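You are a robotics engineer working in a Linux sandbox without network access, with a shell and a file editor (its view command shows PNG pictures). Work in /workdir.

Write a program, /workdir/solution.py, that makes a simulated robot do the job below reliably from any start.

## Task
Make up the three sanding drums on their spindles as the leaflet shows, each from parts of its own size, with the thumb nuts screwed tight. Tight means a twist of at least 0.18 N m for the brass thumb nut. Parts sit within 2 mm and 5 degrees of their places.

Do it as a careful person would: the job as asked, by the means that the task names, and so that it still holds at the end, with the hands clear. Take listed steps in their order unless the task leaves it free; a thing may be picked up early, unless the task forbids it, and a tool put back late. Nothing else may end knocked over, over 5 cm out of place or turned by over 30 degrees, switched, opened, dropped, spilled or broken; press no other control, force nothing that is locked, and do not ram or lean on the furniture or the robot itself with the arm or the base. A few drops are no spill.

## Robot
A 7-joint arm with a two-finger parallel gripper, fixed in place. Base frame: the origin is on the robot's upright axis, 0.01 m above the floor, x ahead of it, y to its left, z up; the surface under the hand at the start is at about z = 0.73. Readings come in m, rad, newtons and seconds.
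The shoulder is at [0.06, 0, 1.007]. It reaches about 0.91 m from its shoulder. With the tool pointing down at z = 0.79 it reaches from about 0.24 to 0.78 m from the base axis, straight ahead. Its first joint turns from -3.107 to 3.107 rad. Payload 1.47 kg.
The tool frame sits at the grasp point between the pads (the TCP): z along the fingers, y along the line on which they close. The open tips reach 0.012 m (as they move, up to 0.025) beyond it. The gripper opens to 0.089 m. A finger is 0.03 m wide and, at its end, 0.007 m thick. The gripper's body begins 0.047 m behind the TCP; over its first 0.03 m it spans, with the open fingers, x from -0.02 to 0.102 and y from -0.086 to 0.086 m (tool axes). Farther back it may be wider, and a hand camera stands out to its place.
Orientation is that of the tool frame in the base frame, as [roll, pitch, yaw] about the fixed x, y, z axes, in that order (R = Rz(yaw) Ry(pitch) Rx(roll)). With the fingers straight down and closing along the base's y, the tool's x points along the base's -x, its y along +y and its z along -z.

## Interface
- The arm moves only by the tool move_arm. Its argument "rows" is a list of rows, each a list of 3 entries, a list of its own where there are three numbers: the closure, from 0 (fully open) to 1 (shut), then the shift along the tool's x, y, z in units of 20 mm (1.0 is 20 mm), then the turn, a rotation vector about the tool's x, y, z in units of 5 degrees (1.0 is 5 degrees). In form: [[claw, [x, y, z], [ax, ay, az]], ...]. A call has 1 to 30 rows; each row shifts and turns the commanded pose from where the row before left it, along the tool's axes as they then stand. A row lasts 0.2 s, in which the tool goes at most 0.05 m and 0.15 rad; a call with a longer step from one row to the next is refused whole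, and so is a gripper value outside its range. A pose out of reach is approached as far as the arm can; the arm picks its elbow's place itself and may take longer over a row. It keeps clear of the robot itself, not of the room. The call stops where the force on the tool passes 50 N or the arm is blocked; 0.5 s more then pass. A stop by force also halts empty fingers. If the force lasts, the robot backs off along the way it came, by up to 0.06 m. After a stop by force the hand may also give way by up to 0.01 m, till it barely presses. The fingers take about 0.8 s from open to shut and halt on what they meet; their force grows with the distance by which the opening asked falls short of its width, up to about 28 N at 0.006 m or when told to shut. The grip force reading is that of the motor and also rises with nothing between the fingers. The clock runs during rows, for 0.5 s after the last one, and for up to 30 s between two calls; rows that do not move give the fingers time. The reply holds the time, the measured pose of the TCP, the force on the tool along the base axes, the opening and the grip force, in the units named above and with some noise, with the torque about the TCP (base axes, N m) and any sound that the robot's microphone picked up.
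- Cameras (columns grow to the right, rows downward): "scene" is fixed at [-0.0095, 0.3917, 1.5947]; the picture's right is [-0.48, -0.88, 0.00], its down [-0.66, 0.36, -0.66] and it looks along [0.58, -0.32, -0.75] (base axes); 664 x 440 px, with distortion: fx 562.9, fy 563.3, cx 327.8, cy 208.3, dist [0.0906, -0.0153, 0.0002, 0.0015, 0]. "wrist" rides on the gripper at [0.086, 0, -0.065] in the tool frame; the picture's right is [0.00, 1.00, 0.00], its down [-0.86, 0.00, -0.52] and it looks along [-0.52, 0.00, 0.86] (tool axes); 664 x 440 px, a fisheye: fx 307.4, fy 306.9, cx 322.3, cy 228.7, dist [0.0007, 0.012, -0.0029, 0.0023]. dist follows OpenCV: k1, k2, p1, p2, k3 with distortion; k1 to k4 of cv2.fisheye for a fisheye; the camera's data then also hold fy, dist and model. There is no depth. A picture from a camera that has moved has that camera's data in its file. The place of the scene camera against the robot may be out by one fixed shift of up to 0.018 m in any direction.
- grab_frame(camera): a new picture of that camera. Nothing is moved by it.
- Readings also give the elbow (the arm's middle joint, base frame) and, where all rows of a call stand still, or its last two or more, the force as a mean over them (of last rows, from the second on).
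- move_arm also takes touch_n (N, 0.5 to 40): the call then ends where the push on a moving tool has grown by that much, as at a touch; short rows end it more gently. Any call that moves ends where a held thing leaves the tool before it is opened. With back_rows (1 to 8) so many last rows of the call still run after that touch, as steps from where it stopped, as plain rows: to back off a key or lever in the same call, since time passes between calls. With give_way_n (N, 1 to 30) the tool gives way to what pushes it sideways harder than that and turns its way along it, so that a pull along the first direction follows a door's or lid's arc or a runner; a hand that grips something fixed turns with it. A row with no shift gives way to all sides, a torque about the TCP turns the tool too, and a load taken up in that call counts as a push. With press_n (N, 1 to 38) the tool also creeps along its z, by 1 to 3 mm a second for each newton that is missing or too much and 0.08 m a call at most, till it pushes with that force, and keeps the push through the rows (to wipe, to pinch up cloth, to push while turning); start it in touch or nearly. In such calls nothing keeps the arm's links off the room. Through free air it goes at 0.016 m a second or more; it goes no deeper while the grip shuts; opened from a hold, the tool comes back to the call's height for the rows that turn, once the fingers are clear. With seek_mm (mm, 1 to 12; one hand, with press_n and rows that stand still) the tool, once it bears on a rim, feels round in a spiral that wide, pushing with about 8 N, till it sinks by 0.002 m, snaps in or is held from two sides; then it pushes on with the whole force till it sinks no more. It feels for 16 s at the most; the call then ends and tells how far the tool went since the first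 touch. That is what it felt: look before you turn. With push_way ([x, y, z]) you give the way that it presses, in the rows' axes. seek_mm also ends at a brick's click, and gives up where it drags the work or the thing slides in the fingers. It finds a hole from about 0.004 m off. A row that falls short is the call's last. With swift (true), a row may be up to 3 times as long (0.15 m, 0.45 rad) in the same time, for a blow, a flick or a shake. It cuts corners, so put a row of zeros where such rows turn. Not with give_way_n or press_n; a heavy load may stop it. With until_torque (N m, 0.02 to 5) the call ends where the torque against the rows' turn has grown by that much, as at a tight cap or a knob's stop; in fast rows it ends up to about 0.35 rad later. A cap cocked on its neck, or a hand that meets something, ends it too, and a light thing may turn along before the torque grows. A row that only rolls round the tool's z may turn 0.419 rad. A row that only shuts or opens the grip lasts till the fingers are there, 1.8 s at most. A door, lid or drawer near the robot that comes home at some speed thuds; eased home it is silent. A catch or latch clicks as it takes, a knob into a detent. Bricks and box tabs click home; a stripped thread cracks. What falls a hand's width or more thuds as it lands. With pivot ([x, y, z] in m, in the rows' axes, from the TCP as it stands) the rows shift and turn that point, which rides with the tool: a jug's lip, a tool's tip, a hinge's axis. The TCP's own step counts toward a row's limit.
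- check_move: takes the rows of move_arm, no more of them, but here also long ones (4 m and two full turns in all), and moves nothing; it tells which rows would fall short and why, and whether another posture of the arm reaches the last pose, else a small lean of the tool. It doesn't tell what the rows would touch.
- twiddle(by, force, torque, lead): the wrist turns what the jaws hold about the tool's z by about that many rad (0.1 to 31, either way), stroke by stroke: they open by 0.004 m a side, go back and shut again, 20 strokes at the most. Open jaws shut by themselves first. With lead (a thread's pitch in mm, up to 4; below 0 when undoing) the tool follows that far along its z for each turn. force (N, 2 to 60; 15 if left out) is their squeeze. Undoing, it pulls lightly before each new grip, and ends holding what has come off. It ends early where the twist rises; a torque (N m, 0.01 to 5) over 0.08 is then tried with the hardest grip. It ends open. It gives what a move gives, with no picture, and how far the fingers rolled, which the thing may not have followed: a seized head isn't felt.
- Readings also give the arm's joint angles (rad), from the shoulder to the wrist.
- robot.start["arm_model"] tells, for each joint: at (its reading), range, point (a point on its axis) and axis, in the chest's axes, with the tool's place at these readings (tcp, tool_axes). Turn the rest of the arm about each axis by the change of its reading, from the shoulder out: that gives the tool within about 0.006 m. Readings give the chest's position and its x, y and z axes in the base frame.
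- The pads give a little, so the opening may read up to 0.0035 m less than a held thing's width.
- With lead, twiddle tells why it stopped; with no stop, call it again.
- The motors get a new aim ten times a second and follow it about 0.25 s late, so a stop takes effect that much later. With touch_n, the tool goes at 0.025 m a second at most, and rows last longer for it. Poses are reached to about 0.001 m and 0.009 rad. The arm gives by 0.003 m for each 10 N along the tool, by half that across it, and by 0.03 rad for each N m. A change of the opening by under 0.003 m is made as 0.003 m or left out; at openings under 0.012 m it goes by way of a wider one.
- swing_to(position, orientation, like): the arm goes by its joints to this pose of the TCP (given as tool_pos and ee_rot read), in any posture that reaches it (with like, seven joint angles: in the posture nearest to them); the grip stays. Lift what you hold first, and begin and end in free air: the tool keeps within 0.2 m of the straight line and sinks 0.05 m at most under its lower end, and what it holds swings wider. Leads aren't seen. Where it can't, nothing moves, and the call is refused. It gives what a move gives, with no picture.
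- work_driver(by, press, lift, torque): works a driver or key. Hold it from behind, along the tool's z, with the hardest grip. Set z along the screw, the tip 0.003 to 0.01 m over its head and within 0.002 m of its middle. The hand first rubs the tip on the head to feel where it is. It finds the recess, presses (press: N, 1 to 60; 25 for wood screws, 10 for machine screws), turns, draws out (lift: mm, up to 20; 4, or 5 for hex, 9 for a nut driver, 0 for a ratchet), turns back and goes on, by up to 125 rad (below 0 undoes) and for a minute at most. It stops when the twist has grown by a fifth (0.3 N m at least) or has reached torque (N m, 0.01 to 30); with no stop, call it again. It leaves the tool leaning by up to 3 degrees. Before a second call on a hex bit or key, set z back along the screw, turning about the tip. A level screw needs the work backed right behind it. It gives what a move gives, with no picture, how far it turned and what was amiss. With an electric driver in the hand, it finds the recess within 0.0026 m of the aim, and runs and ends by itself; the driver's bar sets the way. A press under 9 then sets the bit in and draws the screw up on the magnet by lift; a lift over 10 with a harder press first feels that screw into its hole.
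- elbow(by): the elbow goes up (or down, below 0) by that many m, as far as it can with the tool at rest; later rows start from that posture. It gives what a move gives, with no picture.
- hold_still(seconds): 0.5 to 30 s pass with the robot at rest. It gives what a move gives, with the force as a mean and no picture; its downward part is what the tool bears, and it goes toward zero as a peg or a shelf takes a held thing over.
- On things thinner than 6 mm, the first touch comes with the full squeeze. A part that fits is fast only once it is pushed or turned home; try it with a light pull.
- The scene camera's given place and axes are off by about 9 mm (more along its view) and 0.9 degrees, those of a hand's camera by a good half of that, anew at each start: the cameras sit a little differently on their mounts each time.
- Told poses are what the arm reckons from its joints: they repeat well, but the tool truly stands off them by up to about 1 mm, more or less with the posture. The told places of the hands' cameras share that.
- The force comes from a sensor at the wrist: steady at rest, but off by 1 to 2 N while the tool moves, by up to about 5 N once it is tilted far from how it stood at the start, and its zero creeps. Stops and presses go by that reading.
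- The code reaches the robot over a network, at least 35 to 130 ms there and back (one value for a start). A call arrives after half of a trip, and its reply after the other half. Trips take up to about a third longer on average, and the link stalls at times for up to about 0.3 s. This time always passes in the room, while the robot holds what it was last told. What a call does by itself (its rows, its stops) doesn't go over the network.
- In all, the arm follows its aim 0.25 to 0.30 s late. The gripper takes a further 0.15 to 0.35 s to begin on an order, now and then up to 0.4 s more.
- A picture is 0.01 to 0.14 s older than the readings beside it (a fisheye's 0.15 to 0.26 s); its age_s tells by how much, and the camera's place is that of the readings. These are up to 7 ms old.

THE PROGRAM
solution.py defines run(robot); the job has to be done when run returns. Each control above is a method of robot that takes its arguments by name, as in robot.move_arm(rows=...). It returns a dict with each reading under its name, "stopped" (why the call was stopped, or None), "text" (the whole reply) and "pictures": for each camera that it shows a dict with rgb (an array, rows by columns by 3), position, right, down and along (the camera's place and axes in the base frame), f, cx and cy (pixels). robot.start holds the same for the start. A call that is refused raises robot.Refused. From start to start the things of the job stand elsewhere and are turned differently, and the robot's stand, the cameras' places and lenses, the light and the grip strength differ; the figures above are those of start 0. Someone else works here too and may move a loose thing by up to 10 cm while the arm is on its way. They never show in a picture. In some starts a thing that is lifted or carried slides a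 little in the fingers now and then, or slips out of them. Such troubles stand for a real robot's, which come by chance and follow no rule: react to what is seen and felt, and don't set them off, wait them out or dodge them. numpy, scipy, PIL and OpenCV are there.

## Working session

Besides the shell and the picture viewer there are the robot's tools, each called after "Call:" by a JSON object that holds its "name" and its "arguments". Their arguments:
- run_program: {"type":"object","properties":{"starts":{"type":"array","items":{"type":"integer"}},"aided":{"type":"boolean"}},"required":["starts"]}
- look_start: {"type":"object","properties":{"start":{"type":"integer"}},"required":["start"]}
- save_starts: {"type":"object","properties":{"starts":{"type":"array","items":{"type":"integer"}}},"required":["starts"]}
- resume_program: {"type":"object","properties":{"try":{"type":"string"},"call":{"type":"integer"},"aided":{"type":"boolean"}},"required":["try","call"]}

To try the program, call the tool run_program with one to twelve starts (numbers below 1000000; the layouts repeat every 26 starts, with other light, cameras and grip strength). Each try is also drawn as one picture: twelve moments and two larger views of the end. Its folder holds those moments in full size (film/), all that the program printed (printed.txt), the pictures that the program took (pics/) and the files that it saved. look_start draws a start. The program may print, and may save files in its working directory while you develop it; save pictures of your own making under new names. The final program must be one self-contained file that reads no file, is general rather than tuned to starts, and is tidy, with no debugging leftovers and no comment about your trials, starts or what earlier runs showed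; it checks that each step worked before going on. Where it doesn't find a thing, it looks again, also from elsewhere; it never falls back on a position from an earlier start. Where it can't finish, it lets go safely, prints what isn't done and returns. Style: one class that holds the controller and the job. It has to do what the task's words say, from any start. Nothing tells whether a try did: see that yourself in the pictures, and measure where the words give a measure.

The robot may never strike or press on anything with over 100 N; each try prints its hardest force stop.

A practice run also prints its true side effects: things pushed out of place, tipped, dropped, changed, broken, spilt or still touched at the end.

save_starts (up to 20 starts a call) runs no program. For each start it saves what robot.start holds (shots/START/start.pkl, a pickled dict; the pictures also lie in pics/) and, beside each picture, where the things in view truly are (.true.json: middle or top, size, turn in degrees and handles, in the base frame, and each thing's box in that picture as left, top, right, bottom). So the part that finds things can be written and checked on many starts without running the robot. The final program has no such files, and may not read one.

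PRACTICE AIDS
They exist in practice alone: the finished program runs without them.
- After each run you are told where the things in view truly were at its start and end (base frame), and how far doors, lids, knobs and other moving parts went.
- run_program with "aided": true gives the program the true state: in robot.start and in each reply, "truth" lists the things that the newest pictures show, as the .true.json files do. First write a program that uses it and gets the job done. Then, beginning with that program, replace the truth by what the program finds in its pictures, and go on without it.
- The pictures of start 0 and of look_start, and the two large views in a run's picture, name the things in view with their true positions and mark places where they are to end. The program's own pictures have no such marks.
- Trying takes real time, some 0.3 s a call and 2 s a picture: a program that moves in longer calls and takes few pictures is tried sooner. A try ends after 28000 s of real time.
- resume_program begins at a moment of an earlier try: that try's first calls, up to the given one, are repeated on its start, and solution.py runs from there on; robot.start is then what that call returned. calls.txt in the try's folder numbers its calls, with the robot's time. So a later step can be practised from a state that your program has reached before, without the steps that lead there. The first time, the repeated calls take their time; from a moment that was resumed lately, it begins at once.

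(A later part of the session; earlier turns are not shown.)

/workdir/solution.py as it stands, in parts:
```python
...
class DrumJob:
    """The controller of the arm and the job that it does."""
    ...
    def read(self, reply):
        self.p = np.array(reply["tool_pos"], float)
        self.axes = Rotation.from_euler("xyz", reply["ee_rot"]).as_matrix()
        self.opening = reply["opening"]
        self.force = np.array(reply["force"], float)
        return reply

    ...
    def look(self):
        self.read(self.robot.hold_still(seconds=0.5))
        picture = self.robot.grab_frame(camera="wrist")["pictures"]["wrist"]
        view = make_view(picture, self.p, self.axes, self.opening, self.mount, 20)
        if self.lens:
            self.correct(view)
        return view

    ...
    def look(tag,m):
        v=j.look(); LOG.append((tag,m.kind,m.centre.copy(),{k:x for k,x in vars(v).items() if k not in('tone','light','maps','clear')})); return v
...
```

```bash
cd /workdir && ls -la . src dev runs && wc -l src/*.py && cat src/a_geom.py src/a_geom2.py src/b_vision.py
```

```text
.:
total 72
drwxr-xr-x  9 agent agent  4096 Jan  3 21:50 .
drwxr-xr-x 22 root  root   4096 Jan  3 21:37 ..
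drwxr-xr-x  2 agent agent  4096 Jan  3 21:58 dev
drwxr-xr-x  2 agent agent  4096 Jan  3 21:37 pics
drwxr-xr-x  9 agent agent  4096 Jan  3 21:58 runs
drwxr-xr-x 28 agent agent  4096 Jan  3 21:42 shots
-rw-r--r--  1 agent agent 34844 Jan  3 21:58 solution.py
drwxr-xr-x  2 agent agent  4096 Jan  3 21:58 src
drwxr-xr-x  3 agent agent  4096 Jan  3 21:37 start0
drwxr-xr-x  2 agent agent  4096 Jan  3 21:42 v

dev:
total 64
drwxr-xr-x 2 agent agent 4096 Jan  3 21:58 .
drwxr-xr-x 9 agent agent 4096 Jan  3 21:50 ..
-rw-r--r-- 1 agent agent 1899 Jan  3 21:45 base.py
-rw-r--r-- 1 agent agent 2201 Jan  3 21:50 collect.py
-rw-r--r-- 1 agent agent  322 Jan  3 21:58 ed.py
-rw-r--r-- 1 agent agent 2726 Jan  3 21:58 exp1.py
-rw-r--r-- 1 agent agent 1295 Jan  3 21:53 lib.py
-rw-r--r-- 1 agent agent  176 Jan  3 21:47 m0.npy
-rw-r--r-- 1 agent agent  176 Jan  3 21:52 m10.npy
-rw-r--r-- 1 agent agent  176 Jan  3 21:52 m12.npy
-rw-r--r-- 1 agent agent  176 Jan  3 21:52 m24.npy
-rw-r--r-- 1 agent agent  590 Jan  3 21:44 mont.py
-rw-r--r-- 1 agent agent 1721 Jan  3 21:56 t_dims.py
-rw-r--r-- 1 agent agent 1534 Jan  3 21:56 t_parts.py
-rw-r--r-- 1 agent agent 4480 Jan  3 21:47 vis0.py

runs:
total 36
drwxr-xr-x 9 agent agent 4096 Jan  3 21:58 .
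drwxr-xr-x 9 agent agent 4096 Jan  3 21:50 ..
drwxr-xr-x 3 agent agent 4096 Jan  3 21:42 003_start1
drwxr-xr-x 4 agent agent 4096 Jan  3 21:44 004_start0
drwxr-xr-x 4 agent agent 4096 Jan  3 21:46 005_start0
drwxr-xr-x 4 agent agent 4096 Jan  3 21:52 006_start10
drwxr-xr-x 4 agent agent 4096 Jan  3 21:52 006_start12
drwxr-xr-x 4 agent agent 4096 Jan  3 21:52 006_start24
drwxr-xr-x 4 agent agent 4096 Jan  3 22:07 007_start11

src:
total 60
drwxr-xr-x 2 agent agent 4096 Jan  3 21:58 .
drwxr-xr-x 9 agent agent 4096 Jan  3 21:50 ..
-rw-r--r-- 1 agent agent 2296 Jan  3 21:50 a_geom.py
-rw-r--r-- 1 agent agent 1039 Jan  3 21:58 a_geom2.py
-rw-r--r-- 1 agent agent 5773 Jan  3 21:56 b_vision.py
-rw-r--r-- 1 agent agent 4745 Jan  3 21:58 c_board.py
-rw-r--r-- 1 agent agent 1195 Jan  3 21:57 d_like.py
-rw-r--r-- 1 agent agent 7190 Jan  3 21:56 e_parts.py
-rw-r--r-- 1 agent agent 4343 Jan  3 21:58 f_scene.py
-rw-r--r-- 1 agent agent 5537 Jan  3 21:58 g_job.py
   71 src/a_geom.py
   21 src/a_geom2.py
  119 src/b_vision.py
   97 src/c_board.py
   20 src/d_like.py
  134 src/e_parts.py
   93 src/f_scene.py
  121 src/g_job.py
  676 total
"""Makes up three sanding drums: flanges, rubber drums, sleeves, washers, thumb nuts."""
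from types import SimpleNamespace as Record

import cv2
import numpy as np
from scipy import ndimage
from scipy.optimize import least_squares
from scipy.spatial.transform import Rotation

UP = np.array([0.0, 0.0, 1.0])
SHOULDER = np.array([0.06, 0.0, 1.007])
FULL_OPENING = 0.0889
STILL = [[0, 0, 0], [0, 0, 0]]


def turn(vector):
    return Rotation.from_rotvec(vector).as_matrix()


def wrap(angle):
    return (angle + np.pi) % (2 * np.pi) - np.pi


def unit(v):
    return v / (np.linalg.norm(v, axis=-1, keepdims=True) + 1e-12)


def bearing(p):
    return np.arctan2(p[1] - SHOULDER[1], p[0] - SHOULDER[0])


def radius(p):
    return np.hypot(p[1] - SHOULDER[1], p[0] - SHOULDER[0])


def polar(angle, r, z):
    return np.array([SHOULDER[0] + r * np.cos(angle), SHOULDER[1] + r * np.sin(angle), z])


def attitude(side, tilt=0.0):
    """Tool axes with the camera on the azimuth `side` and the fingers tilted that way."""
    return turn([0, 0, side]) @ turn([0, -tilt, 0]) @ np.diag([1.0, -1.0, -1.0])


def tip_reach(opening):
    """How far the finger tips, which swing on links, reach beyond the TCP."""
    return np.sqrt(0.055 ** 2 - (0.0355 - (FULL_OPENING - opening) / 2) ** 2) - 0.0296


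def aim_view(view, mount):
    """Set a picture's camera pose from the told one and the camera's error on its mount."""
    view.p = view.told_p + view.told_axes @ mount[:3]
    view.axes = view.told_axes @ turn(mount[3:])


def project(view, points):
    q = (points - view.p) @ view.axes
    r = np.hypot(q[..., 0], q[..., 1]) + 1e-12
    t = np.arctan2(r, q[..., 2])
    k, t2 = view.dist, t * t
    bent = t * (1 + t2 * (k[0] + t2 * (k[1] + t2 * (k[2] + t2 * k[3]))))
    return q[..., :2] * (bent / r)[..., None] * view.focal + view.centre


def sample(image, uv, smooth=cv2.INTER_LINEAR):
    """The image's values at pixel positions of any array shape; zero outside it."""
    flat = uv.reshape(-1, 2).astype(np.float32)
    padded = np.zeros((-(-len(flat) // 512) * 512 + 512, 2), np.float32)
    padded[:len(flat)] = flat
    out = cv2.remap(image, padded.reshape(-1, 512, 2), None, smooth)
    return out.reshape((-1,) + image.shape[2:])[:len(flat)].reshape(uv.shape[:-1] + image.shape[2:])


BOARD_HALF, BOARD_MIDDLE, BOARD_HEIGHT = (0.1439, 0.0507), -0.0068, 0.022
SPINDLE_X, SPINDLE_RADIUS, SPINDLE_HEIGHT = (-0.095, -0.005, 0.090), 0.004, 0.0746
RAIL_HEIGHT = 0.014
SIZES = ("small", "medium", "large")


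def kinds(name, stuffs, radii, height, bores):
    return [Record(name=name, size=size, stuff=stuff, r=r, h=height, bore=bore)
            for size, stuff, r, bore in zip(SIZES, stuffs, radii, bores)]


FLANGES = kinds("flange", ["green"] * 3, (0.0156, 0.0221, 0.0286), 0.009, [0.0048] * 3)
DRUMS = kinds("drum", ["rubber"] * 3, (0.0127, 0.0190, 0.0254), 0.046, [0.0048] * 3)
SLEEVES = kinds("sleeve", ("yellow", "red", "blue"), (0.0149, 0.0212, 0.0276), 0.045, (0.0133, 0.0196, 0.0260))
WASHERS = kinds("washer", ["steel"] * 3, (0.0103, 0.0166, 0.0230), 0.003, [0.0048] * 3)
NUTS = kinds("nut", ["yellow"] * 3, [0.0128] * 3, 0.015, [0.0048] * 3)
RAIL_HALF, RAIL_FOOT, RIDGE_HALF = (0.095, 0.015), 0.004, 0.005
LEAFLET_HALF, LEAFLET_LENGTH, LEAFLET_DEPTH = 0.21, 0.297, 0.193
LEAFLET_SLOPE = np.array([0.0, 0.45, 0.893])


def hand_boxes(opening):
    """The hand as boxes in the tool frame: ((x0, x1), (y0, y1), (z0, z1)), fingers first."""
    t, y = tip_reach(opening), opening / 2
    finger = [((-0.015, 0.015), (y, y + 0.007), (t - 0.018, t)),
              ((-0.016, 0.016), (y, y + 0.013), (t - 0.042, t - 0.016)),
              ((-0.016, 0.016), (y, y + 0.024), (t - 0.052, t - 0.033)),
              ((-0.016, 0.016), (y, y + 0.035), (t - 0.062, t - 0.046)),
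              ((-0.016, 0.016), (y, y + 0.045), (-0.100, t - 0.055))]
    other = [(x, (-b, -a), z) for x, (a, b), z in finger]
    body = [((-0.021, 0.021), (-0.052, 0.052), (-0.077, -0.047)),
            ((-0.060, 0.042), (-0.058, 0.058), (-0.160, -0.077)),
            ((0.066, 0.108), (-0.021, 0.021), (-0.100, -0.055)),
            ((0.040, 0.080), (-0.010, 0.010), (-0.130, -0.085)),
            ((-0.045, 0.045), (-0.045, 0.045), (-0.300, -0.160))]
    return np.array(finger + other + body)


def mask_hand(view, margin):
    """Mark the pixels that lie in the lens's circle and are not hidden by the hand."""
    rows, cols = view.rgb.shape[:2]
    hidden = np.ones((rows, cols), np.uint8)
    cv2.circle(hidden, (cols // 2, rows // 2), cols // 2 - 6, 0, -1)
    hand = np.zeros_like(hidden)
    for box in hand_boxes(view.opening)[:11]:
        corners = np.stack(np.meshgrid(*[np.linspace(a, b, 3) for a, b in box]), -1).reshape(-1, 3)
        uv = project(view, view.tool_p + corners @ view.tool_axes.T)
        cv2.fillConvexPoly(hand, cv2.convexHull(np.round(uv).astype(np.int32)), 1)
    hidden |= cv2.dilate(hand, np.ones((2 * margin + 1, 2 * margin + 1), np.uint8))
    hidden[:3] = hidden[-3:] = 1
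    view.clear = 1 - hidden


def circle(centre, u, v, r, angles):
    """Points on a circle with their tangents and outward directions, shape (n, 3, 3)."""
    c, s = np.cos(angles)[:, None], np.sin(angles)[:, None]
    return np.stack([centre + r * (c * u + s * v), c * v - s * u, c * u + s * v], 1)


def line(a, b, outward, n):
    t = (np.arange(n)[:, None] + 0.5) / n
    return np.stack([a + t * (b - a), np.tile(unit(b - a), (n, 1)), np.tile(outward, (n, 1))], 1)


def rectangle(centre, u, v, half_u, half_v, n_u, n_v):
    sides = [line(centre + s * half_v * v - half_u * u, centre + s * half_v * v + half_u * u, s * v, n_u)
             for s in (-1, 1)]
    ends = [line(centre + s * half_u * u - half_v * v, centre + s * half_u * u + half_v * v, s * u, n_v)
            for s in (-1, 1)]
    return np.concatenate(sides + ends)


def image_normals(view, contour):
    """Where a contour lies in a picture, and its outward normals there."""
    points = contour[:, 0]
    uv = project(view, points)
    along = unit(project(view, points + 1e-4 * contour[:, 1]) - uv)
    normal = np.stack([-along[:, 1], along[:, 0]], -1)
    outward = project(view, points + 1e-4 * contour[:, 2]) - uv
    return uv, normal * np.where((normal * outward).sum(1) < 0, -1, 1)[:, None]


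def find_edges(view, contour, reach, inside=None, brighter=None):
    """Look across a contour for the sharpest change of colour, or fall of the map `inside`.

    At the points marked in `brighter` only a rise in brightness outward counts.
    Gives the edge pixels, the normals, which points are in view and which have an edge.
    """
    uv, normal = image_normals(view, contour)
    steps = np.arange(-reach - 1.0, reach + 1.01, 0.5)
    across = uv[:, None] + steps[:, None] * normal[:, None]
    seen = sample(view.clear, across, cv2.INTER_NEAREST).all(1)
    if inside is None:
        profile = sample(view.light, across, cv2.INTER_CUBIC)
        change = profile[:, 2:] - profile[:, :-2]
        grey = change.mean(2, keepdims=True)
        slope = np.linalg.norm(grey + 2.0 * (change - grey), axis=2)
        floor = 0.006 + 0.08 * profile.mean((1, 2))
        if brighter is not None:
            slope[brighter] = np.sqrt(3) * grey[brighter, :, 0]
    else:
        profile = sample(inside, across)
        slope, floor = profile[:, :-2] - profile[:, 2:], 0.1
    best = slope.argmax(1)
    at = np.clip(best, 1, slope.shape[1] - 2)
    a, b, c = (slope[np.arange(len(at)), at + k] for k in (-1, 0, 1))
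    shift = steps[at + 1] + 0.25 * (c - a) / np.maximum(2 * b - a - c, 1e-6)
    return uv + shift[:, None] * normal, normal, seen, seen & (best == at) & (b > floor)


def ramp(x, low, high):
    return np.clip((x - low) / (high - low), 0, 1).astype(np.float32)


def table_colour(rgb):
    """The colour of the grey table: that of the most common tint in the picture."""
    pixels = cv2.blur(rgb, (5, 5))[::4, ::4].reshape(-1, 3).astype(np.float32)
    pixels = pixels[pixels.mean(1) > 0.6 * np.percentile(pixels.mean(1), 70)] + 1
    tint = np.log(pixels[:, [0, 2]] / pixels[:, 1:2])
    greyish = tint[:, 0] - tint[:, 1] < np.percentile(tint[:, 0] - tint[:, 1], 15) + 0.12
    return np.median(pixels[greyish], 0)


def make_view(picture, tool_p, tool_axes, opening, mount, margin):
    axes = np.array([picture["right"], picture["down"], picture["along"]], float).T
    view = Record(rgb=np.ascontiguousarray(picture["rgb"], np.uint8),
                  told_p=np.array(picture["position"], float),
                  told_axes=Rotation.from_matrix(axes).as_matrix(),
                  focal=np.array([picture["f"], picture["fy"]], float),
                  centre=np.array([picture["cx"], picture["cy"]], float),
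                  dist=np.array(picture["dist"], float),
                  tool_p=tool_p, tool_axes=tool_axes, opening=opening, maps={})
    balanced = view.rgb.astype(np.float32) / table_colour(view.rgb)
    view.tone = cv2.GaussianBlur(balanced, (0, 0), 0.7)
    view.light = cv2.GaussianBlur(balanced ** 2.2, (0, 0), 0.7)
    aim_view(view, mount)
    mask_hand(view, margin)
    return view
```

```bash
cd /workdir && cat src/c_board.py src/d_like.py src/e_parts.py
```

```text
def robust_fit(residual, x, prior, sigma, scale, rounds=3):
    """Gauss-Newton on pixel residuals with soft rejection of outliers and a prior on x."""
    for _ in range(rounds):
        r = residual(x)
        jacobian = np.stack([(residual(x + step) - r) / 1e-6 for step in np.eye(len(x)) * 1e-6], 1)
        weight = 1 / (1 + (r / scale) ** 2) ** 2 / 0.5 ** 2
        normal = jacobian.T @ (jacobian * weight[:, None]) + np.diag(sigma ** -2.0)
        x = x - np.linalg.solve(normal, jacobian.T @ (weight * r) + (x - prior) / sigma ** 2)
    return x


def plane_grid(centre, half, step):
    """Points of a level square around `centre`; rows run along x and columns along y."""
    g = np.arange(-round(half / step), round(half / step) + 1) * step
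    return centre + np.stack(np.meshgrid(g, g, [0.0], indexing="ij"), -1)[:, :, 0]


def board_frame(pose):
    """Origin (on top, in line with the spindles) and axes (x to the large end, y to the back)."""
    return np.array(pose[:3]), turn([0, 0, pose[3]])


def board_contour(eye, rim_only):
    """Edges of the board in its own frame, as seen from `eye`: rim, label, screws, spindles."""
    x, y, z = np.eye(3)
    edges = [rectangle(BOARD_MIDDLE * y, x, y, *BOARD_HALF, 16, 8)]
    if rim_only:
        return edges[0]
    edges.append(rectangle(-0.04515 * y, x, y, 0.1403, 0.008, 24, 3))
    angles = np.arange(10) * np.pi / 5
    edges += [circle(a * x + b * y, x, y, 0.0038, angles) for a in (-0.133, 0.133) for b in (0.0329, -0.0251)]
    for foot in np.outer(SPINDLE_X, x):
        across = np.cross(z, unit((eye - foot) * [1, 1, 0]))
        edges += [line(foot + s * SPINDLE_RADIUS + 0.006 * z, foot + s * SPINDLE_RADIUS + 0.072 * z, s, 12)
                  for s in (across, -across)]
        edges.append(circle(foot + SPINDLE_HEIGHT * z, x, y, 0.00295, angles))
    return np.concatenate(edges)


def placed(contour, origin, axes):
    out = contour @ axes.T
    out[:, 0] += origin
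    return out


def spot_board(view, height):
    """The best match of a wooden board with a label along its front: score and pose."""
    step = 0.004
    grid = plane_grid(np.array([view.p[0], view.p[1], height]), 0.5, step)
    uv = project(view, grid)
    wood = (2 * sample(likeness(view, "wood"), uv) - 1) * sample(view.clear, uv)
    patch = plane_grid(np.zeros(3), 0.18, step)
    best = (-1.0, None)
    for yaw in np.radians(np.arange(-200, 20, 2.0)):
        local = patch @ turn([0, 0, yaw])
        x, y = np.abs(local[..., 0]), local[..., 1]
        outside = np.maximum(x - BOARD_HALF[0], np.abs(y - BOARD_MIDDLE) - BOARD_HALF[1])
        top = (outside < 0) & (y > -0.037)
        around = (outside > 0) & (outside < 0.016) | (x < 0.14) & (np.abs(y + 0.045) < 0.008)
        kernel = (top / top.sum() - around / around.sum()).astype(np.float32) / 2
        score = cv2.filter2D(wood, -1, kernel, borderType=cv2.BORDER_CONSTANT)
        at = np.unravel_index(score.argmax(), score.shape)
        if score[at] > best[0]:
            best = (score[at], np.append(grid[at], yaw))
    return best


def calibrate(views, pose):
    """Fit the board's pose and the camera's error on its mount to many pictures of the board."""
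    x = prior = np.concatenate([pose, np.zeros(6 + 3 * len(views))])
    sigma = np.concatenate([[0.05, 0.05, 0.02, 0.2], [0.005] * 3, [0.01] * 3, [0.0002] * (3 * len(views))])
    for reach, rim_only in ((14, True), (10, True), (6, True), (3, False), (3, False), (2, False), (2, False)):
        found = []
        for k, view in enumerate(views):
            aim_view(view, x[4:10])
            origin, axes = board_frame(x)
            contour = board_contour((view.p - origin) @ axes, rim_only)
            if rim_only:
                facing = (contour[:, 2] * ((view.p - origin) @ axes - contour[:, 0])).sum(1) > 0
                contour[facing, 0, 2] -= BOARD_HEIGHT
            uv, normal, seen, good = find_edges(view, placed(contour, origin + x[10 + 3 * k:13 + 3 * k], axes),
                                                reach, likeness(view, "wood") if rim_only else None)
            found.append((contour[good, 0], uv[good], normal[good], seen.sum()))

        def residual(x):
            origin, axes = board_frame(x)
            errors = []
            for view, (points, uv, normal, _), sway in zip(views, found, x[10:].reshape(-1, 3)):
                aim_view(view, x[4:10])
                errors.append(((project(view, origin + sway + points @ axes.T) - uv) * normal).sum(1))
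            return np.concatenate(errors)

        x = robust_fit(residual, x, prior, sigma, reach * (0.7 if rim_only else 0.3))
    agreement = (np.abs(residual(x)) < 0.5).sum() / max(sum(f[3] for f in found), 1)
    return x[:4], x[4:10], agreement


def likeness(view, stuff):
    """A map from 0 to 1 of how much each pixel looks like that stuff."""
    if stuff not in view.maps:
        r, g, b = np.moveaxis(np.log(view.tone + 0.06), 2, 0)
        red, yellow, light = r - g, g - b, view.tone.mean(2)
        view.maps[stuff] = {
            "wood": lambda: ramp(red + yellow, 0.2, 0.35) * ramp(red, 0.0, 0.1),
            "green": lambda: ramp(-red, 0.07, 0.16) * ramp(yellow, -0.05, 0.03),
            "rubber": lambda: (ramp(light, 0.68, 0.42) * (0.5 + 0.5 * ramp(light, 0.5, 0.28))
                               * ramp(np.hypot(red - 0.03, yellow), 0.22, 0.13)),
            "yellow": lambda: ramp(yellow, 0.3, 0.42) * ramp(red, -0.08, 0.0),
            "red": lambda: ramp(red, 0.27, 0.38) * ramp(red - yellow, 0.05, 0.15),
            "blue": lambda: ramp(-red - yellow, 0.12, 0.24) * ramp(-yellow, 0.04, 0.12),
            "steel": lambda: ramp(-yellow, 0.015, 0.045) * ramp(light, 0.5, 0.65),
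            "paper": lambda: ramp(light, 1.05, 1.25) * ramp(np.hypot(red, yellow), 0.16, 0.1),
            "table": lambda: ramp(np.hypot(red, yellow), 0.07, 0.04) * ramp(light, 0.55, 0.7),
        }[stuff]()
    return view.maps[stuff]


def facing(eye, centres, axes, r):
    """Frames of cylinders turned to the eye: the axis, the side that faces it, the third
    direction, and half the angle of the wall that is in sight."""
    to_eye = eye - centres
    axes = axes * np.where((to_eye * axes).sum(-1, keepdims=True) < 0, -1, 1)
    aside = to_eye - (to_eye * axes).sum(-1, keepdims=True) * axes
    half = np.arccos(np.minimum(r / (np.linalg.norm(aside, axis=-1) + 1e-9), 1))
    return axes, unit(aside), np.cross(axes, unit(aside)), half


def colour_score(view, kind, centres, axes):
    """For many poses of a part: how well it fills a patch of its colour, and how much that counts."""
    a, u, v, half = (q[:, None] for q in facing(view.p, centres, axes, kind.r))
    centres = centres[:, None]
    sight = unit(view.p - centres)
    pad = 0.001 + 2 * np.linalg.norm(view.p - centres, axis=2, keepdims=True) / view.focal[0]

    def spokes(angles):
        return np.cos(angles)[..., None] * u + np.sin(angles)[..., None] * v

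    def mean_at(points, weights):
        uv = project(view, points)
        seen = weights * sample(view.clear, uv, cv2.INTER_NEAREST)
        total = seen.sum(1) + 1e-12
        return (seen * sample(likeness(view, kind.stuff), uv)).sum(1) / total, total

    fan = spokes(half * np.linspace(-0.7, 0.7, 5))
    round_about = spokes((np.arange(12)[None] + 0.5) * np.pi / 6)
    steep = np.abs((sight * a).sum(2))
    wall = 2 * kind.r * kind.h * np.sqrt(1 - np.minimum(steep, 1) ** 2) * np.sin(half)
    face = np.pi * kind.r ** 2 * steep
    points = [centres + kind.r * fan + z * kind.h * a for z in (-0.38, 0, 0.38)]
    weights = [np.repeat(wall / 15, 15, 1)]
    if kind.name != "sleeve":
        points.append(centres + kind.h / 2 * a + (0.65 * kind.r + 0.35 * kind.bore) * round_about)
        weights.append(np.repeat(face / 12, 12, 1))
    inside, area = mean_at(np.concatenate(points, 1), np.concatenate(weights, 1))
    near = (round_about * u).sum(2, keepdims=True) > np.cos(half)[..., None]
    rim = centres + kind.r * round_about + np.where(near, -0.5, 0.5) * kind.h * a
    outward = unit(np.cross(np.cross(a, round_about), sight))
    around = [rim + pad * outward] + [centres + s * (kind.r + pad) * v + z * kind.h * a
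                                      for s in (-1, 1) for z in (-0.2, 0.2)]
    outside, _ = mean_at(np.concatenate(around, 1), 1.0)
    shown = wall if kind.name == "sleeve" else wall + face
    return inside - outside, ramp(area / (shown[:, 0] + 1e-9), 0.3, 0.7) * ramp(shown / (wall + face), 0.1, 0.3)[:, 0]


def joint_score(views, kind, centres, axes):
    """The colour score over several pictures; near ones count most."""
    total = count = 0
    for view in views:
        score, weight = colour_score(view, kind, centres, axes)
        weight = weight * unit(view.p - centres)[:, 2] ** (4 if len(views) > 1 else 0)
        total, count = total + score * weight, count + weight
    return total / (count + 0.05)


def part_contour(eye, kind, centre, axis):
    """The edges of a part that an eye sees, and which of them border on a sleeve's pale rim."""
    a, u, v, half = facing(eye, centre, axis, kind.r)
    top, foot = centre + kind.h / 2 * a, centre - kind.h / 2 * a
    near, far = np.linspace(-half, half, 24), np.linspace(half, 2 * np.pi - half, 32)
    wall = kind.h * np.linalg.norm(np.cross(unit(eye - centre), a)) / np.linalg.norm(eye - centre)
    edges, rim = [], []
    if kind.name == "sleeve":
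        rim.append(circle(top, u, v, kind.bore, far))
    else:
        hole = np.linspace(-1.7, 1.7, 10) if kind.name == "washer" else np.arange(16) * np.pi / 8
        edges += [circle(top, u, v, kind.r, far), circle(top, u, v, kind.bore, hole)]
    if half > 0:
        edges.append(circle(foot, u, v, kind.r, near))
    if half > 0 and wall > 0.02:
        side = [np.cos(half) * u + s * np.sin(half) * v for s in (-1, 1)]
        edges += [line(foot + kind.r * s, top + kind.r * s, s, int(1 + kind.h / 0.004)) for s in side]
        if kind.name == "sleeve":
            rim.append(circle(top, u, v, kind.r, 0.8 * near) * [[1], [1], [-1]])
        else:
            edges.append(circle(top, u, v, kind.r, 0.7 * near[::2]))
    contour = np.concatenate(rim + edges)
    return contour, np.arange(len(contour)) < sum(map(len, rim))


def fit_part(views, kind, centre, axis, give, frame=np.eye(3), reaches=(4, 3, 2)):
    """Fit a part's pose to its edges; `give` is the doubt about its shift and turn in `frame`.

    Gives the centre, the axis and the share of its outline that lies on edges.
    """
    x = np.zeros(6)
    for reach in reaches:
        found = []
        origin, axes = centre + frame @ x[:3], turn(frame @ x[3:])
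        for view in views:
            contour, rim = part_contour((view.p - origin) @ axes, kind, np.zeros(3), axis)
            uv, normal, seen, good = find_edges(view, placed(contour, origin, axes), reach, brighter=rim)
            found.append((view, contour[good, 0], uv[good], normal[good], seen.sum()))

        def residual(x):
            origin, axes = centre + frame @ x[:3], turn(frame @ x[3:])
            return np.concatenate([((project(view, origin + points @ axes.T) - uv) * normal).sum(1)
                                   for view, points, uv, normal, _ in found])

        x = robust_fit(residual, x, np.zeros(6), np.maximum(give, 1e-6), 0.4 * reach)
    agreement = (np.abs(residual(x)) < 0.8).sum() / max(sum(f[4] for f in found), 30)
    return centre + frame @ x[:3], turn(frame @ x[3:]) @ axis, agreement


def search_part(views, kind, centres, axes, count):
    """The best matches of a part among the given poses, each refined by its edges."""
    vote = count_seen = 0
    for view in views:
        uv = project(view, centres + kind.r * unit((view.p - centres) * [1, 1, 0]) * 0.7)
        seen = sample(view.clear, uv, cv2.INTER_NEAREST)
        near = cv2.dilate(likeness(view, kind.stuff), np.ones((5, 5), np.uint8))
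        vote, count_seen = vote + seen * sample(near, uv), count_seen + seen
    centres = centres[vote > 0.3 * np.maximum(count_seen, 1)]
    if not len(centres):
        return []
    centres, axes = np.repeat(centres, len(axes), 0), np.tile(axes, (len(centres), 1))
    scores = joint_score(views, kind, centres, axes)
    matches = []
    while len(matches) < count and scores.max() > 0.25:
        centre, axis = centres[scores.argmax()], axes[scores.argmax()]
        scores[np.linalg.norm(centres - centre, axis=1) < 1.6 * kind.r] = -1
        fine = plane_grid(centre, 0.003, 0.00075).reshape(-1, 3)
        centre = fine[joint_score(views, kind, fine, axis[None]).argmax()]
        close = [v for v in views if sample(v.clear, project(v, centre), cv2.INTER_NEAREST)] or views
        close = sorted(close, key=lambda v: np.linalg.norm(v.p - centre))[:4]
        centre, axis, edges = fit_part(close, kind, centre, axis, np.array([0.003, 0.003, 0, 0, 0, 0.2]))
        colour = joint_score(views, kind, centre[None], axis[None])[0]
        matches.append(Record(kind=kind, centre=centre, axis=axis, edges=edges, colour=colour,
                              score=edges + colour))
    return sorted(matches, key=lambda m: -m.score)
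```

```bash
cd /workdir && cat src/f_scene.py src/g_job.py dev/exp1.py dev/lib.py dev/ed.py dev/mont.py
```

```text
def seen_as(views, stuff, points):
    """How much points look like that stuff, as a mean over the pictures that show them."""
    total = count = 0
    for view in views:
        uv = project(view, points)
        weight = sample(view.clear, uv, cv2.INTER_NEAREST) * unit(view.p - points)[..., 2] ** 6
        total, count = total + weight * sample(likeness(view, stuff), uv), count + weight
    return total / (count + 1e-4)


def best_pose(score, pose, spans):
    """Search ever finer grids of level poses (x, y, z, yaw) round `pose` for the best score."""
    for shrink, n in ((1, 11), (0.25, 7), (0.08, 7)):
        steps = np.linspace(-shrink, shrink, n)
        grid = np.stack(np.meshgrid(steps, steps, [0], steps), -1).reshape(-1, 4) * spans
        grid[:, :3] = grid[:, :3] @ turn([0, 0, pose[3]]).T
        poses = pose + grid
        axes = Rotation.from_rotvec(poses[:, 3:] * UP).as_matrix()
        scores = score(lambda local: poses[:, None, :3] + local @ axes.transpose(0, 2, 1))
        pose = poses[scores.argmax()]
    return pose, scores.max()


def find_leaflet(views, guess):
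    """The pose of the middle of the leaflet's lower edge, from the outline of its white face."""
    x = np.eye(3)[0]
    outline = np.concatenate([line(-LEAFLET_HALF * x, LEAFLET_HALF * x, -LEAFLET_SLOPE, 16)] + [
        line(s * LEAFLET_HALF, s * LEAFLET_HALF + 0.12 * LEAFLET_SLOPE, s, 6) for s in (x, -x)])
    inside, outside = (np.concatenate([outline[:, 0] + s * d * outline[:, 2] for d in (0.003, 0.012)])
                       for s in (-1, 1))
    return best_pose(lambda at: (seen_as(views, "paper", at(inside)) - seen_as(views, "paper", at(outside))).mean(1),
                     guess, np.array([0.08, 0.07, 0, 0.25]))


def find_rail(views, guess):
    """The pose of the wooden rail on which the washers lie."""
    outline = rectangle(RAIL_FOOT * UP, *np.eye(3)[:2], *RAIL_HALF, 16, 5)
    inside, outside = (np.concatenate([outline[:, 0] + s * d * outline[:, 2] for d in (0.0015, 0.005)])
                       for s in (-1, 1))
    return best_pose(lambda at: -(seen_as(views, "table", at(inside)) + seen_as(views, "wood", at(outside))).mean(1),
                     guess, np.array([0.04, 0.02, 0, 0.12]))


def spread(low, high, step):
    return np.linspace(low, high, int(np.ceil((high - low) / step)) + 1)


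def block_points(pose, xs, ys, zs):
    origin, axes = board_frame(pose)
    return origin + np.stack(np.meshgrid(xs, ys, zs), -1).reshape(-1, 3) @ axes.T


def cylinder_points(centre, axis, r, h):
    u = unit(np.cross(axis, np.eye(3)[np.abs(axis).argmin()]))
    angles = spread(0, 2 * np.pi, 0.004 / r)
    return np.concatenate([circle(centre + z * axis, u, np.cross(axis, u), r, angles)[:, 0]
                           for z in spread(-h / 2, h / 2, 0.012)])


def leaflet_points(pose):
    """Points on the leaflet's face and on the side edges of the prop behind it."""
    origin, axes = board_frame(pose)
    top = LEAFLET_LENGTH * LEAFLET_SLOPE
    face = [t * top + [x, 0, 0] for t in np.linspace(0, 1, 31) for x in spread(-LEAFLET_HALF, LEAFLET_HALF, 0.012)]
    prop = [t * top + [s * LEAFLET_HALF, w * (1 - t) * LEAFLET_DEPTH, 0]
            for t in np.linspace(0, 1, 21) for w in np.linspace(0, 1, 15) for s in (-1, 1)]
    return origin + np.array(face + prop) @ axes.T


def wrist_point(p, axes):
    """Where the forearm ends when the arm reaches for this tool pose."""
    flange = p - 0.247 * axes[:, 2]
    back = SHOULDER - flange
    return flange + 0.076 * unit(back - (back @ axes[:, 2]) * axes[:, 2])


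def stretch(p, axes):
    return np.linalg.norm(wrist_point(p, axes) - SHOULDER)


def clearance(points, p, axes, opening):
    """The least gap between points and the hand or forearm; the body counts as 4 mm bigger."""
    local = (points - p) @ axes
    local = local[(np.abs(local[:, :2]).max(1) < 0.14) & (local[:, 2] < 0.06)]
    boxes = hand_boxes(opening)
    beyond = np.abs(local[:, None] - boxes.mean(2)) - np.ptp(boxes, axis=2) / 2
    gaps = np.linalg.norm(np.maximum(beyond, 0), axis=2) + np.minimum(beyond.max(2), 0)
    gaps[:, 10:] -= 0.004
    wrist = wrist_point(p, axes)
    forearm = wrist + np.outer([0, 0.06, 0.12], unit(SHOULDER - wrist))
    return min(gaps.min(initial=0.03), np.linalg.norm(points[:, None] - forearm, axis=2).min(initial=1) - 0.06)


class DrumJob:
    """The controller of the arm and the job that it does."""

    def __init__(self, robot):
        self.robot = robot
        self.claw = 0.0
        self.mount = np.zeros(6)
        self.lens = None
        self.parts = []
        self.held = None
        self.read(robot.start)

    # Moving

    def read(self, reply):
        self.p = np.array(reply["tool_pos"], float)
        self.axes = Rotation.from_euler("xyz", reply["ee_rot"]).as_matrix()
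        self.opening = reply["opening"]
        self.force = np.array(reply["force"], float)
        return reply

    def follow(self, poses, **options):
        """Move through the poses; tells whether the arm got to the last one without a stop."""
        rows, p, axes = [], self.p, self.axes
        for next_p, next_axes in poses:
            swivel = Rotation.from_matrix(axes.T @ next_axes).as_rotvec(degrees=True)
            rows.append([self.claw, (axes.T @ (next_p - p) / 0.02).tolist(), (swivel / 5).tolist()])
            p, axes = next_p, next_axes
        rows += [[self.claw] + STILL] * 2
        for k in range(0, len(rows), 30):
            if self.read(self.robot.move_arm(rows=rows[k:k + 30], **options))["stopped"]:
                return False
        return True

    def slide(self, p, axes=None, step=0.02, **options):
        """Move in a straight line."""
        swivel = np.zeros(3) if axes is None else Rotation.from_matrix(axes @ self.axes.T).as_rotvec()
        n = max(round(np.linalg.norm(p - self.p) / step), int(np.linalg.norm(swivel) / 0.12) + 1)
        return self.follow([(self.p + (p - self.p) * t, turn(swivel * t) @ self.axes)
                            for t in np.arange(1, n + 1) / n], **options)

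    def travel(self, p, axes):
        self.follow(arc((self.p, self.axes), (p, axes)))

    def grip(self, opening):
        self.claw = float(np.clip(1 - opening / FULL_OPENING, 0, 1))
        self.read(self.robot.move_arm(rows=[[self.claw] + STILL] * 2))

    def look(self):
        self.read(self.robot.hold_still(seconds=0.5))
        picture = self.robot.grab_frame(camera="wrist")["pictures"]["wrist"]
        view = make_view(picture, self.p, self.axes, self.opening, self.mount, 20)
        if self.lens:
            self.correct(view)
        return view

    def correct(self, view):
        """Give a picture the calibrated camera pose and the tool pose that goes with it."""
        view.tool_axes = view.told_axes @ self.lens.axes.T
        view.tool_p = view.told_p - view.tool_axes @ self.lens.p
        aim_view(view, self.mount)
        mask_hand(view, 1)

    # Finding things

    def look_from(self, angle, r, z=1.05):
        self.travel(polar(angle, r, z), attitude(angle, 0.35))
        return self.look()

    def find_board(self):
        angle = bearing(self.p)
        self.read(self.robot.swing_to(
            position=polar(angle, 0.45, 1.12).tolist(),
            orientation=Rotation.from_matrix(attitude(angle, 0.35)).as_euler("xyz").tolist(),
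            like=[float(angle), -0.3, 0.0, 2.0, 0.0, 1.0, 0.0]))
        for angle in (-0.15, -0.85, 0.55, -1.5, 1.2):
            score, pose = spot_board(self.look_from(angle, 0.5, 1.12), 0.762)
            if score > 0.55 and radius(pose) < 0.72:
                view = self.look_from(bearing(pose), radius(pose))
                score, pose = spot_board(view, 0.762)
                if score > 0.65:
                    return view, pose
        raise RuntimeError("the board with the spindles was not found")

    def survey(self, middle):
        return [self.look_from(middle + angle, r) for angle, r in (
            (-0.25, 0.42), (-0.75, 0.42), (-0.62, 0.66), (-0.32, 0.66), (0.0, 0.64),
            (0.32, 0.66), (0.62, 0.66), (0.75, 0.42), (0.25, 0.42))]

    def map_bench(self):
        view, pose = self.find_board()
        views = [view] + self.survey(bearing(pose))
        for side in (-2.6, -1.6, -0.8, 0.0, 0.8, 1.6, 2.6):
            self.travel(pose[:3] + 0.135 * UP, attitude(bearing(pose) + side))
            views.append(self.look())
        self.board, self.mount, agreement = calibrate(views, pose)
        self.lens = Record(
            p=np.mean([(v.told_p - v.tool_p) @ v.tool_axes for v in views], 0),
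            axes=Rotation.from_matrix([v.tool_axes.T @ v.told_axes for v in views]).mean().as_matrix())
        for view in views:
            self.correct(view)
        origin, axes = board_frame(self.board)
        self.table = origin[2] - BOARD_HEIGHT
        grid = block_points(self.board, spread(-0.56, 0.56, 0.004), spread(-0.38, 0.36, 0.004), [0])
        for kind in FLANGES + DRUMS + SLEEVES + WASHERS + NUTS[:1]:
            grid[:, 2] = self.table + kind.h / 2 + (RAIL_HEIGHT if kind.name == "washer" else 0)
            self.parts += search_part(views, kind, grid, UP[None], 5)[:3 if kind.name == "nut" else 1]
        print(self.board, self.mount, agreement, self.lens)


def arc(start, end):
    """Poses from one to another that swing round the shoulder and keep the wrist in its range."""
    a, b = (np.array([bearing(p), radius(p), p[2], wrap(np.arctan2(axes[0, 1], -axes[1, 1]) - bearing(p)),
                      np.arctan2(axes[2, 0], -axes[2, 2])]) for p, axes in (start, end))
    d = b - a
    length = np.linalg.norm([d[0] * max(a[1], b[1]), d[1], d[2]])
    n = int(max(length / 0.028, np.hypot(d[0] + d[3], d[4]) / 0.085)) + 1
    return [(polar(*q[:3]), attitude(q[0] + q[3], q[4]))
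            for q in a + d * (0.5 - 0.5 * np.cos(np.pi * np.arange(1, n + 1) / n))[:, None]]

np.set_printoptions(precision=4,suppress=True,linewidth=200)
def run(robot):
    import pickle
    j=DrumJob(robot); j.map_bench(); o,A=board_frame(j.board); LOG=[]
    def look(tag,m):
        v=j.look(); LOG.append((tag,m.kind,m.centre.copy(),{k:x for k,x in vars(v).items() if k not in('tone','light','maps','clear')})); return v
    work=attitude(j.board[3]+np.pi/2+np.pi/4)
    for i,m in enumerate(j.parts[:13]):
        k=m.kind; w=2*k.r
        side=bearing(m.centre) if k.name!='washer' else j.board[3]+np.pi
        R=attitude(side)
        depth={'flange':0.007,'drum':0.026,'sleeve':0.026,'washer':0.004,'nut':0.010}[k.name]
        g=lambda: m.centre+(k.h/2-depth+tip_reach(w))*UP
        j.grip(w+0.016)
        j.travel(np.r_[m.centre[:2],j.table+0.15],R)
        j.slide(g()+(depth+0.015)*UP,R)
        v=look('near',m); c,_,e=fit_part([v],k,m.centre,UP,np.array([0.003,0.003,0,0,0,0])); print(k.size,k.name,'near',(c-m.centre)*1000,e); m.centre=c
        j.slide(g()+0.004*UP,R,step=0.005,touch_n=5); ok=j.slide(g(),R,touch_n=5); print(' at',ok,(j.p-g())*1000)
        if k.name=='sleeve':
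            j.grip(w-0.001); print(' grip',j.opening,robot.hold_still(seconds=0.5)['gripper_force'])
            j.grip(w-0.004)
        else: j.grip(w-0.008)
        print(' grip',w,j.opening,robot.hold_still(seconds=0.5)['gripper_force'],j.force)
        v=look('shut',m); hold=(m.centre-v.tool_p)@v.tool_axes; hold[1]=0
        zc=o[2]+SPINDLE_HEIGHT+k.h/2+hold[2]
        j.slide(np.r_[j.p[:2],zc+0.025])
        foot=o+A[:,0]*SPINDLE_X[i%3]
        top=foot+(SPINDLE_HEIGHT+k.h/2)*UP-work@hold
        j.travel(top+0.025*UP,work); j.slide(top+0.014*UP,work); j.slide(top+0.010*UP,work)
        v=look('over',m)
        c,a,e=fit_part([v],k,v.tool_p+v.tool_axes@hold,UP,np.array([0.002,0.001,0.002,0.005,0.05,0]),v.tool_axes)
        print(' hold',hold*1000,((c-v.tool_p)@v.tool_axes-hold)*1000,a@v.tool_axes,e,j.opening)
        j.slide(top+0.006*UP,work); j.slide(top+0.003*UP,work); print(' aim',(j.p-top)*1000)
        seat={'flange':0,'drum':0.009,'sleeve':0.009,'washer':0.055,'nut':0.058}[k.name]
        end=top+(seat-SPINDLE_HEIGHT)*UP
        ok=j.slide(end-0.002*UP,work,step=0.0022,touch_n=4); print(' down',ok,(j.p-end)*1000,j.force)
        look('down',m)
        if k.name=='nut': break
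        if j.p[2]-end[2]>0.003:
            r=j.read(robot.move_arm(rows=[[j.claw]+STILL]*10,press_n=8,seek_mm=3)); print(r['text'].split('elbow')[1])
            ok=j.slide(np.r_[j.p[:2],end[2]-0.002],work,step=0.0022,touch_n=6); print(' down',ok,(j.p-end)*1000,j.force)
        j.grip(w+0.012); j.slide(np.r_[j.p[:2],j.table+0.135]); look('after',m)
    pickle.dump((j.board,j.mount,LOG),open('log.pkl','wb'))
import sys,pickle,glob,json,os
sys.path.insert(0,'/workdir/dev')
from mont import mont
for f in sorted(glob.glob('/workdir/src/*.py')): exec(compile(open(f).read(),f,'exec'))
np.set_printoptions(precision=4,suppress=True,linewidth=200)
def load_log(path,mount=np.zeros(6),margin=25):
    L=pickle.load(open(path,'rb')); V=[]
    for t,o,r in L:
        v=make_view(o['pictures']['wrist'],np.array(r['tool_pos']),Rotation.from_euler('xyz',r['ee_rot']).as_matrix(),r['opening'],mount,margin); v.tag=t; v.truth=o.get('truth',[]); V.append(v)
    return V
def truth_of(st):
    T={}
    for c in ('scene','wrist'):
        for t in json.load(open(f'/workdir/shots/{st%26}/pics/000_{c}.true.json'))['things']: T[(t['name'],tuple(t['centre']))]=t
    return list(T.values())
def show(v,contours=(),scale=2,gain=150,mask=False):
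    im=cv2.resize(np.clip(v.tone[:,:,::-1]*gain,0,255).astype(np.uint8),None,fx=scale,fy=scale,interpolation=cv2.INTER_CUBIC)
    if mask:
        cs,_=cv2.findContours(cv2.resize(v.clear,None,fx=scale,fy=scale,interpolation=0),cv2.RETR_LIST,1); cv2.drawContours(im,cs,-1,(255,0,255),1)
    for c in contours:
        for u in (project(v,c[:,0])+0.5)*scale-0.5:
            if np.abs(u).max()<1e4: cv2.circle(im,tuple(np.round(u).astype(int)),1,(0,0,255),-1)
    return im
def sub(f,a,b):
    f='/workdir/src/'+f; s=open(f).read(); assert s.count(a)==1,(f,a,s.count(a)); open(f,'w').write(s.replace(a,b))
def between(f,a,b,new):
    f='/workdir/src/'+f; s=open(f).read(); assert s.count(a)==1,(f,a,s.count(a)); i=s.index(a); j=s.index(b,i+1) if b else len(s); open(f,'w').write(s[:i]+new+s[j:])
import sys,cv2,numpy as np
def mont(ims,cols,out,scale=1):
    ims=list(ims)
    while len(ims)%cols: ims.append(np.zeros_like(ims[0]))
    m=np.vstack([np.hstack(ims[i:i+cols]) for i in range(0,len(ims),cols)])
    if scale!=1: m=cv2.resize(m,None,fx=scale,fy=scale,interpolation=cv2.INTER_AREA if scale<1 else cv2.INTER_CUBIC)
    cv2.imwrite(out,m)
if __name__=='__main__':
    ims=[]
    for f in sys.argv[3:]:
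        im=cv2.imread(f); cv2.putText(im,f.split('/')[-1][:4],(5,20),0,0.6,(0,255,255),1); ims.append(im)
    mont(ims,int(sys.argv[1]),'/workdir/v/a.png',float(sys.argv[2]))
```

```bash
cd /workdir && tail -5 runs/007_start11/calls.txt && cat > dev/exp2.py <<'EOF'

np.set_printoptions(precision=4,suppress=True,linewidth=200)
def run(robot):
    j=DrumJob(robot)
    print(j.p, j.opening)
    for k in range(3):
        r=robot.twiddle(by=31,force=15,torque=0.3,lead=1.25)
        print({a:b for a,b in r.items() if a not in ('text','pictures','chest axes','chest position','elbow','joint angles')})
        print(r['text'][-500:])
        if r['stopped']: break
    j.read(r)
    j.look()
EOF
cat src/*.py dev/exp2.py > solution.py
```

```text
405 607.7 s move_arm
406 608.9 s move_arm
407 611.0 s move_arm
408 612.0 s hold_still
409 612.1 s grab_frame
```

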